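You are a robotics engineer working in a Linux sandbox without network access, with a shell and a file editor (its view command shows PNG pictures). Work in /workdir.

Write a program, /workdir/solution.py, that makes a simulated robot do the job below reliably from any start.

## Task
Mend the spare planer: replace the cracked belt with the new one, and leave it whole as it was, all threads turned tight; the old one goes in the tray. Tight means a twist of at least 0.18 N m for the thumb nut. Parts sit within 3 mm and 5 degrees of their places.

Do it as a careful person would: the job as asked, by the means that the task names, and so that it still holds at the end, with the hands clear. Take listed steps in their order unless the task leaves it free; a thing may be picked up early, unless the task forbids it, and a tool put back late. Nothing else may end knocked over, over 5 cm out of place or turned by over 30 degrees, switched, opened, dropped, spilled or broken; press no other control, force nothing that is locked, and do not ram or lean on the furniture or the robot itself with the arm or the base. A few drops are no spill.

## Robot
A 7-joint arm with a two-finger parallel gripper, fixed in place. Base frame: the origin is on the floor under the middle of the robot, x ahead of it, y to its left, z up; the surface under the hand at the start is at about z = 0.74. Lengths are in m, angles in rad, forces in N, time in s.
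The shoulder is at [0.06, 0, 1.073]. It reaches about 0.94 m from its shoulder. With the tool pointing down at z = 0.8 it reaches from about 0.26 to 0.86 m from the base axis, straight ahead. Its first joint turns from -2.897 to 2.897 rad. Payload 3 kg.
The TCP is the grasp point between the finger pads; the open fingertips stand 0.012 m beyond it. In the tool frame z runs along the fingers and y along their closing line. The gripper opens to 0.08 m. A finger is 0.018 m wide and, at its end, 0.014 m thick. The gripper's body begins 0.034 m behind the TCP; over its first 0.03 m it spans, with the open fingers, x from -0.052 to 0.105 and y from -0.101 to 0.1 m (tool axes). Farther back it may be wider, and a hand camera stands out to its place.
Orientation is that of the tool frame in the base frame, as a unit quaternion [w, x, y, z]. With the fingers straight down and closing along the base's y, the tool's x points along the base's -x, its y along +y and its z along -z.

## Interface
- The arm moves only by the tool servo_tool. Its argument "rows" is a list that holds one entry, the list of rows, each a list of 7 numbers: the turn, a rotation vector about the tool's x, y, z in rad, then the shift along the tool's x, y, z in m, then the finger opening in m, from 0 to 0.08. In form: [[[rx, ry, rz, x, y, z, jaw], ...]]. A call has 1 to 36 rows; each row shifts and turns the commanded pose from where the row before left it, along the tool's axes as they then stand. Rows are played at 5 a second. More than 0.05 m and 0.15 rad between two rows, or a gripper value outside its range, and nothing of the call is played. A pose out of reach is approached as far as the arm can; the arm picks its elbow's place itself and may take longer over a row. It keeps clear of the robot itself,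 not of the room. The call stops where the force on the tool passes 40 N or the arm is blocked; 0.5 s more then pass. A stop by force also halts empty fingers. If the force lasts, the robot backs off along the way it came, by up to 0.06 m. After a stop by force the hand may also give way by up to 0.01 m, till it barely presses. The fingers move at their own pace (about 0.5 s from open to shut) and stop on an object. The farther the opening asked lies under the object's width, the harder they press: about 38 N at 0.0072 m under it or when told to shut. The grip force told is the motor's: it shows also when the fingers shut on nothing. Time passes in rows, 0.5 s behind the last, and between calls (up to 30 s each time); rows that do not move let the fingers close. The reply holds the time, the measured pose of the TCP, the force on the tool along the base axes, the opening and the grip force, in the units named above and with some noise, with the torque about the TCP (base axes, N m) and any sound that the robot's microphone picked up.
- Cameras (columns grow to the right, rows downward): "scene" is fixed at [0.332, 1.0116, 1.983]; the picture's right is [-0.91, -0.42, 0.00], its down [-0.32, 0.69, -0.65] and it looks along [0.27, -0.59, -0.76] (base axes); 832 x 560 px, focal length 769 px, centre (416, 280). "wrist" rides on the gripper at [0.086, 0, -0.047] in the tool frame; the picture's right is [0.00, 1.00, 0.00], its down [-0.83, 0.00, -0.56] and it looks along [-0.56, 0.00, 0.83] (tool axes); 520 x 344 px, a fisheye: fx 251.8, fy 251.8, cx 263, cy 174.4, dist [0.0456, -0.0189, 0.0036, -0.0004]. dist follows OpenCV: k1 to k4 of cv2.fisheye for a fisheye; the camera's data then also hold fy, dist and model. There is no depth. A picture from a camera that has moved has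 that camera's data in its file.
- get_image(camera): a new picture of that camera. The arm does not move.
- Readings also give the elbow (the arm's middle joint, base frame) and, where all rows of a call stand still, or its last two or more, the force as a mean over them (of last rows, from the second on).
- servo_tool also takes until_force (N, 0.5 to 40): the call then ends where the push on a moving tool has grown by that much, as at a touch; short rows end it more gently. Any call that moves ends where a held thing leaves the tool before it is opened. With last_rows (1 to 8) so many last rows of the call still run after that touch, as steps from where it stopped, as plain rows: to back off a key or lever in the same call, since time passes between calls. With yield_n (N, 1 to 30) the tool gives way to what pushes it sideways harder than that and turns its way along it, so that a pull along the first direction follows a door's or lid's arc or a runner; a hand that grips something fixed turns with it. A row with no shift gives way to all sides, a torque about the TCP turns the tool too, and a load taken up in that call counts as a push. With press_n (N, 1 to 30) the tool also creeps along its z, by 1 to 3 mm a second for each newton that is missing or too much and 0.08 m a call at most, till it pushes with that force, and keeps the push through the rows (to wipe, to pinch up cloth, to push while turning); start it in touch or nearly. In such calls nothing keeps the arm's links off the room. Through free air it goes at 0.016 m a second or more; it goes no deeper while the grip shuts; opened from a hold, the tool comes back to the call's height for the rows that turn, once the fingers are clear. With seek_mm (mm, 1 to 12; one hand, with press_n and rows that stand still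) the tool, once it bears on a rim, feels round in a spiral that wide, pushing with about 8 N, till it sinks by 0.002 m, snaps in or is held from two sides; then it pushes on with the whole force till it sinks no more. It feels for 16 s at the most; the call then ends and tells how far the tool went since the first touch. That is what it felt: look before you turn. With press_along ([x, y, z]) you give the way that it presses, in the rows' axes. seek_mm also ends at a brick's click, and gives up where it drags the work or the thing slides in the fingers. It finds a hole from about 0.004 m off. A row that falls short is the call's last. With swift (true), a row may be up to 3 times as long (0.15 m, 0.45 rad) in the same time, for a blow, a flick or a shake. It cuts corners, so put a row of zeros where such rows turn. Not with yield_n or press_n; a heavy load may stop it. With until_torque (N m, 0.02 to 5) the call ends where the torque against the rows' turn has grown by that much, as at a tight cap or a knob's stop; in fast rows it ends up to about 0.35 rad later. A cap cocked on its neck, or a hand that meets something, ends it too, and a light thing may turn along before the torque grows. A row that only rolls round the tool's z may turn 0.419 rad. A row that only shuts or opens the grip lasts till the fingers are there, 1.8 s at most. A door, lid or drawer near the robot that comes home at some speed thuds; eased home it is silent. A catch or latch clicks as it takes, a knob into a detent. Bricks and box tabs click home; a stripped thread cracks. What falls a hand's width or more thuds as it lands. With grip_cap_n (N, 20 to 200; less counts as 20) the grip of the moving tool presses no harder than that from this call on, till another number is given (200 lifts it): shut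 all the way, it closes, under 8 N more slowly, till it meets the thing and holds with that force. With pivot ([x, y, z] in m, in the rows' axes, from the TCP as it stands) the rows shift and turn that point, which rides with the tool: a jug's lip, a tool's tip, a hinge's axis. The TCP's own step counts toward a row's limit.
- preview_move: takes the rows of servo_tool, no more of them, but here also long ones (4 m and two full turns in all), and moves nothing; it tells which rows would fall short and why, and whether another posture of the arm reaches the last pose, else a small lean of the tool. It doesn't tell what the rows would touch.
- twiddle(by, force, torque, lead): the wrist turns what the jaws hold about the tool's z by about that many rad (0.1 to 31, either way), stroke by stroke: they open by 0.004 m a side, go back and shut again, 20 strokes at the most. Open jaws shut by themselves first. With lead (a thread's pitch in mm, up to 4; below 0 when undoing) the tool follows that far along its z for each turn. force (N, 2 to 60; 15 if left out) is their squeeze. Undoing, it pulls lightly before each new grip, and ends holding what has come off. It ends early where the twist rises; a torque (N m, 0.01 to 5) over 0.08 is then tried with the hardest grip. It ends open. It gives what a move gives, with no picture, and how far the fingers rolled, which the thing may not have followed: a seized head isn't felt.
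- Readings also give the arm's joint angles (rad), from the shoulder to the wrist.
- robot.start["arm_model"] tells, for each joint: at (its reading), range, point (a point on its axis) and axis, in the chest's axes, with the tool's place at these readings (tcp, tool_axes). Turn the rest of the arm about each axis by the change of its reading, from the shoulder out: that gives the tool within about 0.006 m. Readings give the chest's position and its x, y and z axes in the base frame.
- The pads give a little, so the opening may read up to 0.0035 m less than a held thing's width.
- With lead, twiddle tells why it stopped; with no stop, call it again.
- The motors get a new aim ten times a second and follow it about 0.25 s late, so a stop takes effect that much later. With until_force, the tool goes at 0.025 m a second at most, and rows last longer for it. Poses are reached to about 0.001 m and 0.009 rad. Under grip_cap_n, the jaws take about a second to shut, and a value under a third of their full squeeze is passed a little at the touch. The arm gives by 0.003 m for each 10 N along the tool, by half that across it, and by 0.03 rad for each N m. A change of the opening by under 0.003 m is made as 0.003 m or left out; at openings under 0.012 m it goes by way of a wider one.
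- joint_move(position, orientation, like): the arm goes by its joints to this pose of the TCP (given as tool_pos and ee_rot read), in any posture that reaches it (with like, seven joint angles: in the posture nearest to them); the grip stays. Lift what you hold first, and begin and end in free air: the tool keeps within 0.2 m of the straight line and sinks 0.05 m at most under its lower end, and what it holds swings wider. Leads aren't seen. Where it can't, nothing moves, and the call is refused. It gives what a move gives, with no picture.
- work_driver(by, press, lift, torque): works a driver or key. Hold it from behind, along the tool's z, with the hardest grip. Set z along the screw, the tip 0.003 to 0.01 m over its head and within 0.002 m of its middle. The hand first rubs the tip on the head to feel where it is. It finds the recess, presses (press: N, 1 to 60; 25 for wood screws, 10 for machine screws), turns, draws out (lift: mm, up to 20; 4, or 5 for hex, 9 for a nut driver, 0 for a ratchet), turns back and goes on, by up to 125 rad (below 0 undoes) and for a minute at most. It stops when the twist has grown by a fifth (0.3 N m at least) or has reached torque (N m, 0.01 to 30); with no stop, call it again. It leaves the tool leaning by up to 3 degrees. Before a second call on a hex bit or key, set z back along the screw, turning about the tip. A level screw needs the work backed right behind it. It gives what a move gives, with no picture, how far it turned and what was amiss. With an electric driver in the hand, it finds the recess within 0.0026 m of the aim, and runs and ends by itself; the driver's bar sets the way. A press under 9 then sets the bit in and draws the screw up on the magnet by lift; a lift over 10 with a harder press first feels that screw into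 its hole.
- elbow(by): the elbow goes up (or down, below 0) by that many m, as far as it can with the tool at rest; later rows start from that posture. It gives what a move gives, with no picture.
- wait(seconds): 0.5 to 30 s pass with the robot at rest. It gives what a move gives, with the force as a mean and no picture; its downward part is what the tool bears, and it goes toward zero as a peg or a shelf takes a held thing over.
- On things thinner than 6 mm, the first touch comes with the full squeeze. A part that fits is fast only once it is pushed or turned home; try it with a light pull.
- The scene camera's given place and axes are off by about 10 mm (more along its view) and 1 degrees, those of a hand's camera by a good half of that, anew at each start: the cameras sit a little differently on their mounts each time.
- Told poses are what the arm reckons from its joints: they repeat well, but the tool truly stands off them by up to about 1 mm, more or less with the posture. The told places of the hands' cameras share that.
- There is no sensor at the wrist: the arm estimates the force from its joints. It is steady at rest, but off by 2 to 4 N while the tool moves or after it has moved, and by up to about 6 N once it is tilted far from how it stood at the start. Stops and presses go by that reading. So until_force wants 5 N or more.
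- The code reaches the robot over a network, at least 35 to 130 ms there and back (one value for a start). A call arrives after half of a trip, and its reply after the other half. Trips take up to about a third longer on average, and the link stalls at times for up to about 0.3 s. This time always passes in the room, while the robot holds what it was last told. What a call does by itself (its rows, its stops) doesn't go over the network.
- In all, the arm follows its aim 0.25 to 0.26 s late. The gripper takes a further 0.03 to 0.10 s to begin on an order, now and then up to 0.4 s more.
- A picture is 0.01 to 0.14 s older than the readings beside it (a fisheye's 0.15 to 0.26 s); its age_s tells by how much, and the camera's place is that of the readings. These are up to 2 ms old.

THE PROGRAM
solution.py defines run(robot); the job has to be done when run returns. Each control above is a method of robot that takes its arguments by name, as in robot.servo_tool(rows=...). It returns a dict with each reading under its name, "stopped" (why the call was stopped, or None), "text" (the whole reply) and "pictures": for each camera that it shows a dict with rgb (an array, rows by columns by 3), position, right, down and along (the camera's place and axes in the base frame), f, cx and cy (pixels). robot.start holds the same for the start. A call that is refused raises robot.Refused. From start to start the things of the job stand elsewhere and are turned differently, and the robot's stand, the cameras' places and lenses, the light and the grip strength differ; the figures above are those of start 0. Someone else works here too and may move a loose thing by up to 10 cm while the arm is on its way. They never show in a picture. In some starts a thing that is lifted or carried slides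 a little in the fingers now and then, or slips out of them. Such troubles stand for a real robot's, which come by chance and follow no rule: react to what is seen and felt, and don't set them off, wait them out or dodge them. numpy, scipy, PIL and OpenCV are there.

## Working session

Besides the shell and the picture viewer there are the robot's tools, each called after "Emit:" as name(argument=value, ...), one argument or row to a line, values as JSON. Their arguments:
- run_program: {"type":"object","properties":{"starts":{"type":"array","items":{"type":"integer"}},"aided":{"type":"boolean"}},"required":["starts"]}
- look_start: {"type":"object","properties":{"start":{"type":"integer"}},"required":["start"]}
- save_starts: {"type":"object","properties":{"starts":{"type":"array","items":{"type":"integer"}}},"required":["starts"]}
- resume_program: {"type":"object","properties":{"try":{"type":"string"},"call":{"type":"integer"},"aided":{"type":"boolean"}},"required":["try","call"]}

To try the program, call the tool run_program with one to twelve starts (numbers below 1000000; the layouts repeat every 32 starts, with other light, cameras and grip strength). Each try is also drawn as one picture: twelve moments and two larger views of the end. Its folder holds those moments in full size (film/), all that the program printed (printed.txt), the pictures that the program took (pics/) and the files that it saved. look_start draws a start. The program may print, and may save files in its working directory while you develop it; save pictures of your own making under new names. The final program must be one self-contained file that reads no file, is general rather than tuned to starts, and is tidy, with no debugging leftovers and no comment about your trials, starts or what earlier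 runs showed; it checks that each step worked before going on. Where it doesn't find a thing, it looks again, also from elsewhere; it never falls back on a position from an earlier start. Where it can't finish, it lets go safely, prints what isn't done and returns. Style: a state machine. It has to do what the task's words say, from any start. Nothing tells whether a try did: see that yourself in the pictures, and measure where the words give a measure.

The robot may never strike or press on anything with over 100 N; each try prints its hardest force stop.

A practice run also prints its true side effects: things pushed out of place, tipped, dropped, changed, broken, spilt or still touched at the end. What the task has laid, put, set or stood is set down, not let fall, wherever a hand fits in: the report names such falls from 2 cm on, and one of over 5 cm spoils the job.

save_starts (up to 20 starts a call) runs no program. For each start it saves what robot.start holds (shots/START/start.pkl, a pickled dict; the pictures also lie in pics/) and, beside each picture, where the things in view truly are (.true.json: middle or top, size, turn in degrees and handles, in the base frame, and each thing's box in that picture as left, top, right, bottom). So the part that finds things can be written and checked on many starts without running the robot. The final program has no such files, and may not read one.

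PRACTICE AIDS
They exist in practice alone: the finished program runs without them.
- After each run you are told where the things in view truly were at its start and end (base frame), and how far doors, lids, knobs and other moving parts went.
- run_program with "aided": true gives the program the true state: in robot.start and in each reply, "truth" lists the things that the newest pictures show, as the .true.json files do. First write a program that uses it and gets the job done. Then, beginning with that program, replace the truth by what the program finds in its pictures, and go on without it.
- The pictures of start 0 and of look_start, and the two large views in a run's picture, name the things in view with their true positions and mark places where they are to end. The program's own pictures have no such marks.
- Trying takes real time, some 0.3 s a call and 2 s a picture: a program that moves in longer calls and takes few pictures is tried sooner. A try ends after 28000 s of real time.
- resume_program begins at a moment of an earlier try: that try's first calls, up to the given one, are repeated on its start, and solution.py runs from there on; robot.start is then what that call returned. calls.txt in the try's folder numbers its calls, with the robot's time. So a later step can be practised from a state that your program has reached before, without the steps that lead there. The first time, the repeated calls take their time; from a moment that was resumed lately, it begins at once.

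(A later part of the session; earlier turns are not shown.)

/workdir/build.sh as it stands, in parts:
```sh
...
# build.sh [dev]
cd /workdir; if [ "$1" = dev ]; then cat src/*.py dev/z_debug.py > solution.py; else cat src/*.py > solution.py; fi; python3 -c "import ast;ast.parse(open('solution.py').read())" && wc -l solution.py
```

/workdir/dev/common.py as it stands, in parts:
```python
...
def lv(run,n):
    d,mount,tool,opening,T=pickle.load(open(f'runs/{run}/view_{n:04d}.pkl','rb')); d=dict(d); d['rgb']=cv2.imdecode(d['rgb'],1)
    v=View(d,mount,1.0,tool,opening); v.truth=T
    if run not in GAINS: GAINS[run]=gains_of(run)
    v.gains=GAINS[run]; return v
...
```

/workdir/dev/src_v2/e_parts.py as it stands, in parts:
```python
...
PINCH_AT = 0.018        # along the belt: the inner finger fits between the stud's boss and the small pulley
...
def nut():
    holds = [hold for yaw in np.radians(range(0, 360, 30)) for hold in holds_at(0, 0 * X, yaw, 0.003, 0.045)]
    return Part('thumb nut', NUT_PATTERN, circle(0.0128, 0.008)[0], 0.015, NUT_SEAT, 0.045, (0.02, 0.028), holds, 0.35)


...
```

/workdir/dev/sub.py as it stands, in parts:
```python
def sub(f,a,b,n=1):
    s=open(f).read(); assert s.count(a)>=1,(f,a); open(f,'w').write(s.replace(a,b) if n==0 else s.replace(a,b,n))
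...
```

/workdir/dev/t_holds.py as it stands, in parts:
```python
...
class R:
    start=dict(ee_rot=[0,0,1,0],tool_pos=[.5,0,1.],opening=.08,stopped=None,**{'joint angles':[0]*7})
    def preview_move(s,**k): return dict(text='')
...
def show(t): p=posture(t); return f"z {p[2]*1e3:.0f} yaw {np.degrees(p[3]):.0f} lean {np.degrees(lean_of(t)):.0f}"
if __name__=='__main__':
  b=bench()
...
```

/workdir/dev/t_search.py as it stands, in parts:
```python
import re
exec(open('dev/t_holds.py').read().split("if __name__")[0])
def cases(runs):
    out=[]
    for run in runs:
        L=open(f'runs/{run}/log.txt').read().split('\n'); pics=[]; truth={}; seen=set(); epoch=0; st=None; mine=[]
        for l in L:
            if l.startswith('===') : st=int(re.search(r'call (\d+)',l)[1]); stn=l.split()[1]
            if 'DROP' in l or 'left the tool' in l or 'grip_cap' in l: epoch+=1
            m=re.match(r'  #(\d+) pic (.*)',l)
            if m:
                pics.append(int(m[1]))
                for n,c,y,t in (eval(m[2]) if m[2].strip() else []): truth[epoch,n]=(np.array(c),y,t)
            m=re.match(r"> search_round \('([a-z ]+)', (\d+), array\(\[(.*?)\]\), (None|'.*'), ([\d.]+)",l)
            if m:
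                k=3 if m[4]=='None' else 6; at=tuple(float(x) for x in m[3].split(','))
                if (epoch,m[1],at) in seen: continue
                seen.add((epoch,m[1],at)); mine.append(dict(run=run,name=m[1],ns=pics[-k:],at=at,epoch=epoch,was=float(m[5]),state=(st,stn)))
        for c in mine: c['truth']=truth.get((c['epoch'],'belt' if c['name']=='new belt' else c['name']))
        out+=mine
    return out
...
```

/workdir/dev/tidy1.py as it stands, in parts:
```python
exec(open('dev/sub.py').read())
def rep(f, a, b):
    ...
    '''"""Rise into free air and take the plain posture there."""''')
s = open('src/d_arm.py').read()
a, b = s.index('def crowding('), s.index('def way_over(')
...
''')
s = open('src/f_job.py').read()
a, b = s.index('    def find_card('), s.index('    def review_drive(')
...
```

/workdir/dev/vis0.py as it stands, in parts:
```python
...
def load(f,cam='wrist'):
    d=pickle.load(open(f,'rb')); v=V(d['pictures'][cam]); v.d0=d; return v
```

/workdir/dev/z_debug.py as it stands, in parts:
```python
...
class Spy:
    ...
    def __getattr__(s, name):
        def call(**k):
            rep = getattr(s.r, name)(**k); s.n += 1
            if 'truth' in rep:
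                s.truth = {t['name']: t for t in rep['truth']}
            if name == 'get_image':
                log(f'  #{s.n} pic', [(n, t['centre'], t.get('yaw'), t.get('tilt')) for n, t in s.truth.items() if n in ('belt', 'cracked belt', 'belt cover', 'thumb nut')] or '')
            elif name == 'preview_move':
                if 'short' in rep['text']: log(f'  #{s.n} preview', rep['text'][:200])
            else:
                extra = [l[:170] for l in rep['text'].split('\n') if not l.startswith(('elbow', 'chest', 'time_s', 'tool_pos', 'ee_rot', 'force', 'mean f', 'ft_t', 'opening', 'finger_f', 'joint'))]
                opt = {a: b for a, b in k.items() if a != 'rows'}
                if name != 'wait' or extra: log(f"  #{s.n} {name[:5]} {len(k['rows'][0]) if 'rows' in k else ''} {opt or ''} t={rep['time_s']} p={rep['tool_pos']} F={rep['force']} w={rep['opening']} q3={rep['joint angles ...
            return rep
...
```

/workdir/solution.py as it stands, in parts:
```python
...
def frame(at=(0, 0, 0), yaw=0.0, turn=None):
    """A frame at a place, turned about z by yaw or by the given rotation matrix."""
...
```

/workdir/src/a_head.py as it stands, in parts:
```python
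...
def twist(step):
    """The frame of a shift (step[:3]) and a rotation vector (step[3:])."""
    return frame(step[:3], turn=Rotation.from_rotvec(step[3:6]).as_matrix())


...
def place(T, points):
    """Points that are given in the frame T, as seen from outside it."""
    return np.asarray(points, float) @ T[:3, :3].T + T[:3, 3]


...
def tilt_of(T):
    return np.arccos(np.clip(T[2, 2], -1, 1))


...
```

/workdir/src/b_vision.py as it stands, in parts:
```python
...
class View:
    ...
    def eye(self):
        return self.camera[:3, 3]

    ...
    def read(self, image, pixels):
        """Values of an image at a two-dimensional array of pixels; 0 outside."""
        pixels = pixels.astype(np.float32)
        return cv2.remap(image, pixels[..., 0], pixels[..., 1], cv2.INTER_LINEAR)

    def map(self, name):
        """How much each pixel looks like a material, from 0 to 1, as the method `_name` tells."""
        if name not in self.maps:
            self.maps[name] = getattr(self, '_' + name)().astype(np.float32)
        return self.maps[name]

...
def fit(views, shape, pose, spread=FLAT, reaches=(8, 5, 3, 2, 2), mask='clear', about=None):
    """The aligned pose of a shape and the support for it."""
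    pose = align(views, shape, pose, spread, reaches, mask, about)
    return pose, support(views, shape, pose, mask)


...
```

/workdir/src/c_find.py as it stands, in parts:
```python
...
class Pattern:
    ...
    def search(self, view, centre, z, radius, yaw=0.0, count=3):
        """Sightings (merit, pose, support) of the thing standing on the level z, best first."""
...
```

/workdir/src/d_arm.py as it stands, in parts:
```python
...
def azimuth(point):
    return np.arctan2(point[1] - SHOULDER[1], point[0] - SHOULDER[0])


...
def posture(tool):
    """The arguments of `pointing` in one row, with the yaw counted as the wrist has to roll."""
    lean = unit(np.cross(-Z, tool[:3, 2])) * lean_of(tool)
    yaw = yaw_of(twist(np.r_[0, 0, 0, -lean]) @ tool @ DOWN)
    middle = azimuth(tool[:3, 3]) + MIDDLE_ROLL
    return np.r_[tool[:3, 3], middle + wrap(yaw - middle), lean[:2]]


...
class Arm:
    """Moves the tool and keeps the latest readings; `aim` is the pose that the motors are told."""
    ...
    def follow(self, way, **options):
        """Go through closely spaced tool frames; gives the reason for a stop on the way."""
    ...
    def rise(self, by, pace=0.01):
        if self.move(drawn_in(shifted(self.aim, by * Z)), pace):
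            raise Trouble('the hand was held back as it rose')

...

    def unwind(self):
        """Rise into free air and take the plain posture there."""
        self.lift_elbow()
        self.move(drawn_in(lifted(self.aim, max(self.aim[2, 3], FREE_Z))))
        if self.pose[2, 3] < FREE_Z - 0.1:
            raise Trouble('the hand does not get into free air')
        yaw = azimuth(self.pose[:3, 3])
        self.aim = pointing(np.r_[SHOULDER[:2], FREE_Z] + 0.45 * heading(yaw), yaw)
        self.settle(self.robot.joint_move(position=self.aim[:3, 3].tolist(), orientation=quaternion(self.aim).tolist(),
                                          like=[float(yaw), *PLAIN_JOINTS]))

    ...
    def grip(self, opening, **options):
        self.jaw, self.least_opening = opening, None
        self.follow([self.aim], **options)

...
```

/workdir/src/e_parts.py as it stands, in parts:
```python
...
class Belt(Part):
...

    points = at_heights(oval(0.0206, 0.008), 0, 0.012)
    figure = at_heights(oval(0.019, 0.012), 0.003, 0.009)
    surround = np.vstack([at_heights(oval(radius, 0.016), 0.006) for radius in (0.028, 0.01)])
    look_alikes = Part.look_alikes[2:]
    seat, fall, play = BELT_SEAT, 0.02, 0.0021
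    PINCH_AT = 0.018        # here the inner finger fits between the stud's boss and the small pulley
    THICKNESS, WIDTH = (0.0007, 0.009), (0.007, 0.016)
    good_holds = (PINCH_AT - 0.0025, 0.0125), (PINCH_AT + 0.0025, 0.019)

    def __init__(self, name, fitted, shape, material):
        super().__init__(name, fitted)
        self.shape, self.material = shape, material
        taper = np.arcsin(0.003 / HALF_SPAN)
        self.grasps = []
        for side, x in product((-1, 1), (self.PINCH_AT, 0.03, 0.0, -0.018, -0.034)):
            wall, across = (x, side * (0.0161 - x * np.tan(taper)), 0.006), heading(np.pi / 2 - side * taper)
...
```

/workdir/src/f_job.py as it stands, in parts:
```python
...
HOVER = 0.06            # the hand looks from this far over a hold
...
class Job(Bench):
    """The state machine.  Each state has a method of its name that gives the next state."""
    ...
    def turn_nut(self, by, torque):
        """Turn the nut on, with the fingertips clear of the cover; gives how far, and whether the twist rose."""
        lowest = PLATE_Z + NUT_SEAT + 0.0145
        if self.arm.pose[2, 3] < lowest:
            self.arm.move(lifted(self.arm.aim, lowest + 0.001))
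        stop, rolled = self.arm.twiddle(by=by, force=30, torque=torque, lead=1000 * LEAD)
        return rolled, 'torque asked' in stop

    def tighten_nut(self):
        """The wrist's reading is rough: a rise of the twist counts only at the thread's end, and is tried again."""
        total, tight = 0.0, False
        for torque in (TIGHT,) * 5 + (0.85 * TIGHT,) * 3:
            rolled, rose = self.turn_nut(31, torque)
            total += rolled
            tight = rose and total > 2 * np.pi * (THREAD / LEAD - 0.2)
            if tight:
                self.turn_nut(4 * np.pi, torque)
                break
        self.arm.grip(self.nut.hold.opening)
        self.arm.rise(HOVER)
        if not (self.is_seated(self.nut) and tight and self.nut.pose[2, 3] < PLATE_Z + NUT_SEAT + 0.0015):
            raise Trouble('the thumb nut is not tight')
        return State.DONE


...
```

```bash
cd /workdir && python3 - <<'E'
import re,glob,numpy as np
for name in ('new belt','belt cover','thumb nut'):
    rows=[]
    for f in sorted(glob.glob('runs/02[2-9]*/log.txt')+glob.glob('runs/03*/log.txt')):
        L=open(f).read().split('\n'); st=''; first=False
        for l in L:
            if l.startswith('==='): st=l.split()[1]; first=True
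            m=re.match(r"> inspect \('%s', 'tool on part', '\[(\S+) (\S+) (\S+) yaw (\S+) lean \[(.*?)\]\]'.*, ([\d.]+)\)"%name,l)
            if m and first and st in('fit_new_belt','fit_cover','start_nut'):
                first=False; rows.append((float(m[1]),float(m[3]),round(float(np.linalg.norm(list(map(float,m[5].split())))),1),f[5:-8].replace('_start',':')))
    print(name,len(rows))
    for k,n in enumerate('xz'+'l'):
        v=sorted(rows,key=lambda r:r[k]); print(' ',n,'pct',np.percentile([r[k] for r in rows],[10,50,90]).round(1),'lo',[(r[k],r[3]) for r in v[:6]] if k<2 else '','hi',[(r[k],r[3]) for r in v[-7:]])
E
```

```text
new belt 61
  x pct [16.4 18.1 19.6] lo [(15.1, '033:56'), (15.5, '033:56'), (15.7, '033:56'), (16.2, '032:45'), (16.3, '027:8'), (16.3, '033:47')] hi [(19.6, '031:16'), (19.7, '027:9'), (19.7, '032:38'), (19.7, '033:53'), (19.8, '031:15'), (19.9, '033:58'), (20.6, '032:38')]
  z pct [12.9 14.3 15.9] lo [(11.7, '033:56'), (11.8, '033:56'), (12.5, '033:54'), (12.6, '033:49'), (12.6, '033:56'), (12.9, '026:2')] hi [(15.9, '028:13'), (15.9, '032:39'), (16.0, '028:10'), (16.1, '031:15'), (16.5, '026:7'), (16.7, '022:27'), (16.7, '033:54')]
  l pct [0.1 0.8 2.3] lo  hi [(2.3, '027:9'), (2.5, '022:27'), (3.0, '022:17'), (3.2, '032:39'), (4.8, '033:54'), (5.8, '031:15'), (5.9, '031:15')]
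belt cover 58
  x pct [-4.2 -2.7  2.4] lo [(-4.7, '032:46'), (-4.4, '022:22'), (-4.4, '022:25'), (-4.4, '026:7'), (-4.4, '032:39'), (-4.2, '028:10')] hi [(2.3, '031:17'), (2.7, '033:56'), (3.1, '022:17'), (5.5, '022:24'), (6.8, '032:43'), (7.4, '032:38'), (7.4, '033:47')]
  z pct [18.5 19.5 20.5] lo [(16.9, '032:37'), (18.2, '032:45'), (18.3, '022:17'), (18.4, '022:15'), (18.5, '028:10'), (18.5, '033:53')] hi [(20.4, '032:38'), (20.8, '022:24'), (20.9, '033:47'), (21.0, '027:9'), (21.0, '028:6'), (21.8, '032:43'), (32.5, '032:39')]
  l pct [0.1 0.2 1.4] lo  hi [(1.4, '026:2'), (1.5, '022:27'), (1.5, '032:43'), (2.1, '028:6'), (2.1, '031:11'), (2.8, '032:37'), (3.2, '028:10')]
thumb nut 57
  x pct [-0.  0.  0.] lo [(-0.1, '022:19'), (-0.1, '022:19'), (-0.1, '033:58'), (0.0, '022:15'), (0.0, '022:17'), (-0.0, '022:18')] hi [(0.0, '033:52'), (-0.0, '033:53'), (-0.0, '033:54'), (-0.0, '033:55'), (0.0, '033:56'), (-0.0, '033:57'), (0.1, '031:15')]
  z pct [14.  15.  15.9] lo [(10.7, '031:15'), (12.0, '028:0'), (13.7, '022:19'), (13.7, '033:53'), (13.7, '033:58'), (13.9, '031:16')] hi [(15.9, '032:35'), (16.0, '031:18'), (16.1, '033:47'), (16.7, '031:12'), (17.1, '032:38'), (17.8, '022:19'), (18.9, '031:17')]
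  l pct [0.1 0.5 1.1] lo  hi [(1.1, '031:12'), (1.2, '032:46'), (1.2, '033:58'), (1.4, '028:6'), (1.7, '022:24'), (2.6, '033:53'), (4.0, '022:19')]
```

```bash
cd /workdir && sed -n 1,40p dev/common.py | cut -c1-200; cat > dev/t_insp.py <<'E'
import re
exec(open('dev/t_holds.py').read().replace("start=dict(","start=dict(arm_model=dict(range=[[-3.6,2.07]]*7),").split("if __name__")[0])
def insp_cases(name,state):
    for f in sorted(glob.glob('runs/02[6-9]*/log.txt')+glob.glob('runs/03*/log.txt')):
        run=f[5:-8]; st=None; n=None
        for l in open(f):
            if l.startswith('==='): st=(l.split()[1],int(re.search(r'call (\d+)',l)[1]))
            m=re.match(r'  #(\d+) pic',l)
            if m: n=int(m[1])
            if l.startswith("> inspect ('%s'"%name) and st and st[0]==state:
                yield run,st,n; st=None
def insp(view,part,grip,slide):
    nudges=[np.zeros(6)]+[sign*np.eye(6)[k]*slide for sign in (-0.8,0.8) for k in (0,2,4) if slide[k]]
    fits=[fit([view],part.shape,view.tool@twist(n)@grip,slide,(14,10,6,4,3,2,2),part.held_mask,view.tool) for n in nudges]
    pose,b=max(fits,key=lambda f:f[1])
    return fits[0] if fits[0][1]>b-0.1 else (pose,b)
if __name__=='__main__':
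  for name,state,tn in (('new belt','fit_new_belt','belt'),('belt cover','fit_cover','belt cover')):
    E=[]
    for run,st,n in insp_cases(name,state):
        s=pickle.load(open(f'runs/{run}/state_{st[1]:04d}_{st[0]}.pkl','rb')); b=Job(R()); k=[p.name for p in b.parts].index(name); part=b.parts[k]; grip=s['parts'][k][3]
        v=lv(run,n); t=pickle.load(open(f'runs/{run}/view_{n:04d}.pkl','rb'))[4].get(tn)
        if t is None: continue
        row=[]
        for slide in (None,part.slide,(0,0,.01,0,.15,.05)):
            pose,bk=(v.tool@grip,0) if slide is None else insp(v,part,grip,slide)
            e=v.tool[:3,:3].T@(place(pose,part.middle)-t['centre'])*1e3
            row+=[e[0],e[2],bk*10,np.degrees(tilt_of(pose))-t['tilt']]
        E.append(row)
        if np.abs(np.array(row)[[0,1,4,5,8,9]]).max()>2.2: print(run,n,np.round(row,1),t['tilt'])
    E=np.array(E); print(name,len(E),'median',np.median(E,0).round(1),'\n p90',np.percentile(np.abs(E-np.median(E,0)),90,axis=0).round(1))
E
timeout 550 python3 dev/t_insp.py
```

```text
import pickle,glob,sys,time,json
exec(''.join(open(f).read() for f in sorted(glob.glob('src/*.py'))))
sys.path.insert(0,'.'); from mont import mont
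np.set_printoptions(legacy='1.25',suppress=True,linewidth=200)
src=open('dev/t_cal.py').read(); exec(src[src.index('def ld('):src.index('if __name__')])
def err(T,c,yaw,off=0.0):
    return ((place(T,[off,0,0])-c)[:2]*1e3).round(1).tolist(),round(np.degrees(wrap(yaw_of(T)-yaw)),1)
def lv(run,n):
    d,mount,tool,opening,T=pickle.load(open(f'runs/{run}/view_{n:04d}.pkl','rb')); d=dict(d); d['rgb']=cv2.imdecode(d['rgb'],1)
    v=View(d,mount,1.0,tool,opening); v.truth=T
    if run not in GAINS: GAINS[run]=gains_of(run)
    v.gains=GAINS[run]; return v
GAINS={}
def load_state(run):
    f=sorted(glob.glob(f'runs/{run}/state_*.pkl')); return pickle.load(open(f[min(1,len(f)-1)],'rb'))
def gains_of(run):
    GAINS[run]=1.0; s=load_state(run)
    if s['drive'] is None or run=='022_start30':
        v=lv(run,3); return colour_gains([v],np.r_[v.truth['belt cover']['centre'][:2],TABLE_Z]+AROUND)
    C=lifted(s['drive'],TABLE_Z)@frame(yaw=-DRIVE_SKEW)
    return colour_gains([lv(run,n) for n in views_of(run) if n<34],place(C,grid(-.26,-.14,-.16,.16,0)))
def views_of(run): return [int(f[-8:-4]) for f in sorted(glob.glob(f'runs/{run}/view_*.pkl'))]
HALF={'belt':.006,'cracked belt':.006,'belt cover':.0125,'thumb nut':.0075}
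def tp(v,name):
    t=v.truth[name]; return frame(np.array(t['centre'])-HALF[name]*Z,np.radians(t['yaw'])+np.pi)@frame([0 if name=='thumb nut' else .003,0,0])
def plain(v,scale=1,tag=''):
    a=cv2.resize((255*(np.clip(v.rgb,0,255)/255)**.7).astype(np.uint8)[...,::-1],None,fx=scale,fy=scale,interpolation=cv2.INTER_CUBIC); cv2.putText(a,str(tag),(4,16),0,.55,(0,255,255),1); return a
def crop(a,v,point,half,scale):
    c=((v.project(point)+.5)*scale).astype(int); b=cv2.copyMakeBorder(a,half,half,half,half,0); c=np.clip(c,0,[a.shape[1],a.shape[0]]); return b[c[1]:c[1]+2*half,c[0]:c[0]+2*half]
028_start10 309 [  -0.4    0.1    0.  -180.    -0.9    2.3    7.7 -177.9   -1.3    3.1    7.5 -177.5] 180
031_start15 183 [-0.1 -2.3  0.  -3.8 -0.7  1.5  9.6  1.7  1.   2.9  8.6  4.5] 4
031_start15 212 [-0.5 -3.2  0.  -5.7  0.  -0.3  9.5  0.1  0.3 -0.2  9.3  0.4] 6
031_start17 162 [ 0.4  1.1  0.   0.4 -0.   2.3  8.8  2.1  0.9  0.4  6.6  1.2] 0
032_start35 156 [-0.4  0.4  0.   0.4  0.6 -0.5  8.   0.3 -0.4  2.9  5.4  1.8] 0
032_start38 183 [-2.5  0.1  0.  -0.6  0.1 -0.2  8.5 -0.7 -2.7  0.3  6.4 -0.7] 1
032_start39 191 [ 0.2 -0.   0.  -1.7  0.4  2.4  9.5  1.4  0.9  2.   8.5  1.5] 2
032_start43 155 [2.  1.2 0.  0.3 0.8 1.  9.3 0.8 2.3 0.7 6.3 0.7] 0
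032_start45 157 [ 0.6  0.7  0.   0.5  1.9 -1.2  8.4  1.  -0.9 -5.4  6.2  7.5] 0
033_start47 177 [-0.8 -0.2  0.   0.2  0.8 -0.3  9.6  0.1 -0.4  4.1  5.9  3.2] 0
033_start49 155 [ 0.5  0.2  0.   0.4  1.2 -1.9  9.   0.9 -0.8 -4.6  6.8  5.4] 0
033_start54 189 [ 0.5 -4.5  0.  -4.7  0.6 -0.6  9.  -0.4  0.1 -0.8  7.5 -1.3] 5
033_start56 191 [ 0.3  0.7  0.  -0.7  1.5 -2.5  8.9  0.5 -0.5  2.8  5.4  0.8] 1
033_start56 220 [-0.9 -1.2  0.  -1.9  1.5 -2.3  9.8 -0.4 -2.7 -7.4  5.2  5.4] 2
033_start56 249 [-0.8 -0.2  0.   0.2  1.7 -3.3  8.2  0.8 -1.   4.5  4.6  4.1] 0
033_start56 278 [-0.3 -0.   0.   0.4  1.7 -2.   8.8  0.6 -0.3  4.5  5.   3.9] 0
new belt 49 median [-0.3  0.1  0.   0.1  0.1 -0.2  8.7  0.7 -0.5  0.3  7.1  0.8] 
 p90 [1.3 1.1 0.  2.  1.5 2.2 1.  1.1 1.6 3.9 2.1 3.3]
026_start30 315 [-1.  -0.7  0.   0.2  0.7  0.2  9.1  0.2  0.1  2.9  6.9  4. ] 0
027_start9 253 [-2.1 -1.   0.   0.5  0.7  0.   7.9  0.4  0.1  5.7  4.6  8.7] 0
027_start9 286 [-0.6 -0.2  0.  -0.8  0.4  0.2  7.3 -0.8  0.1  3.2  7.2  3.7] 1
028_start13 439 [-1.5  0.7  0.   0.1 -0.7  2.   9.4  0.6 -1.   4.2  7.7  3.8] 0
028_start5 264 [-4.1 -1.   0.   0.4  0.5 -0.1  9.2  0.6 -1.3 12.7  1.7 20. ] 0
031_start17 191 [-6.1 -1.1  0.   0.1 -0.8 -0.6  8.7  0.3 -5.9  0.9  2.6  2.6] 0
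031_start18 218 [ 0.4  0.2  0.   0.3 -0.7  0.4  7.8  0.1 -0.1 -2.5  6.3  4.5] 0
032_start37 258 [ 0.1  1.7  0.  -1.7  1.3 -0.5  8.1  0.5  0.4  3.2  7.9  1.1] 2
032_start38 269 [-11.4  -0.7   0.    0.3  -0.9   0.6   8.9   0.3  -9.   14.3   1.7  20.4] 0
032_start39 220 [ -1.2 -13.2   0.    0.3  -0.1   0.3   9.5   0.4  -0.8   0.3   7.5   0.2] 0
032_start39 249 [ 0.8  0.2  0.   0.3 -0.5  0.3  8.5  0.2  0.4 -3.2  5.6  5.2] 0
032_start43 185 [-10.   -1.5   0.    0.3  -0.2   1.6   8.    2.5  -6.2  15.6   1.3  22.5] 0
032_start44 185 [-0.9  0.6  0.   0.3 -0.2  0.4  7.9  0.5 -0.5  3.4  4.5  4.4] 0
032_start45 187 [-2.3  0.3  0.   0.3 -0.5 -0.4  8.3  0.1 -1.   3.1  5.7  5.4] 0
033_start47 206 [-11.3  -2.    0.    0.3  -0.9  -0.1   8.9   0.3 -10.6   0.5   1.6   2.4] 0
033_start49 185 [-1.5 -0.6  0.   0.  -0.4  0.1  9.4  0.1 -0.9  3.1  6.8  4.6] 0
033_start52 310 [-0.2  0.2  0.   0.1  1.4  0.4  9.2  0.2  0.9  3.1  6.8  4.3] 0
033_start56 398 [-6.4  0.1  0.   0.2 -0.7  0.1  9.7  0.6 -3.7 11.4  1.9 17.4] 0
belt cover 47 median [-0.1  0.1  0.   0.2 -0.1  0.3  8.1  0.3 -0.1  1.   6.9  1.9] 
 p90 [4.8 1.1 0.  0.2 1.2 0.9 1.7 1.  2.3 4.4 4.6 5.6]
```

```bash
cd /workdir && python3 - <<'E'
exec(open('dev/sub.py').read())
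A='src/d_arm.py'; P='src/e_parts.py'; J='src/f_job.py'
sub(P,"good_holds = (PINCH_AT - 0.0025, 0.0125), (PINCH_AT + 0.0025, 0.019)","good_holds = (PINCH_AT - 0.0035, 0.011), (PINCH_AT + 0.0035, 0.019)")
sub(A,'''    def unwind(self):
        """Rise into free air and take the plain posture there."""
''','''    def ease_wrist(self, room):
        """Roll the tool until the last joint has this much room to either end."""
        low, high = self.robot.start['arm_model']['range'][6]
        by = np.clip(self.joints[6], low + room, high - room) - self.joints[6]
        if by:
            self.follow([self.aim @ frame(yaw=roll) for roll in np.linspace(0, by, int(abs(by) / 0.12) + 2)[1:]])

    def unwind(self):
        """Rise into free air and take the plain posture there."""
        self.ease_wrist(0.3)
''')
sub(J,"                self.turn_nut(4 * np.pi, torque)\n","                self.turn_nut(2, torque)\n")
sub(J,'''        self.arm.grip(self.nut.hold.opening)
        self.arm.rise(HOVER)
''','''        self.arm.grip(self.nut.hold.opening)
        self.arm.ease_wrist(1.5)
        self.arm.rise(HOVER)
''')
sub('dev/z_debug.py',"q3={rep['joint angles'][2]:.2f}\"","q3={rep['joint angles'][2]:.2f} q7={rep['joint angles'][6]:.2f}\"")
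E
grep -h "come off" -A3 runs/033_*/log.txt | grep -E "out of reach|joint 7" | head -3; (cat src/*.py; cat <<'E'

def run(robot):
    arm = Arm(robot)
    def show(tag, stop=''):
        print(tag, np.round(arm.joints, 2), np.round(arm.pose[:3, 3], 4), 'roll', round(np.degrees(posture(arm.pose)[3] - azimuth(arm.pose[:3, 3]))), stop)
    robot.start.setdefault('arm_model', dict(range=[[-3.64774, 2.07694]] * 7))
    show('start')
    arm.grip(0.045)
    arm.unwind(); show('unwound')
E
) > solution.py
```

```text
(no output)
```

Emit:
resume_program(
  try="033_start55",
  call=328,
  aided=true,
)

```text
start 55: the program ran to its end; ended at 884 s after 5 calls; force stops 0; side effects: none; picture: runs/035_start55/film.png
truly, at the start (base frame, m): belt middle [0.765, 0.378, 0.746], turned -144.0 degrees; belt cover middle [0.744, -0.02, 0.908], turned -76.0 degrees; thumb nut middle [0.743, -0.017, 0.928], turned -90.0 degrees; service scrap top [0.768, -0.31, 0.744], turned -88.0 degrees; spare planer middle [0.792, -0.035, 0.846], turned -90.0 degrees
truly, at the end (base frame, m): belt cover middle [0.743, -0.018, 0.908], turned -76.0 degrees; thumb nut middle [0.742, -0.016, 0.928], turned -90.0 degrees; cracked belt middle [0.76, -0.33, 0.75], turned 3.0 degrees; service scrap top [0.768, -0.31, 0.744], turned -88.0 degrees; spare planer middle [0.791, -0.033, 0.846], turned -90.0 degrees
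start [ 0.94  1.34 -1.52  1.59  1.36  1.52  2.09] [ 0.7404 -0.0163  0.9378] roll 205 
unwound [-0.12 -0.33  0.08  2.3   0.03  1.17 -0.03] [ 0.5098 -0.0099  1.1199] roll 0
```

```bash
cd /workdir && cat build.sh && ./build.sh dev && wc -l solution.py && python -c "import ast;ast.parse(open('solution.py').read())" && ls
```

```text
#!/bin/bash
# build.sh [dev]
cd /workdir; if [ "$1" = dev ]; then cat src/*.py dev/z_debug.py > solution.py; else cat src/*.py > solution.py; fi; python3 -c "import ast;ast.parse(open('solution.py').read())" && wc -l solution.py
2076 solution.py
2076 solution.py
build.sh
dev
drop.sh
lg.sh
mm.py
mont.py
pics
rs.sh
runs
shots
solution.py
src
start0
sv.py
tab.py
v
```

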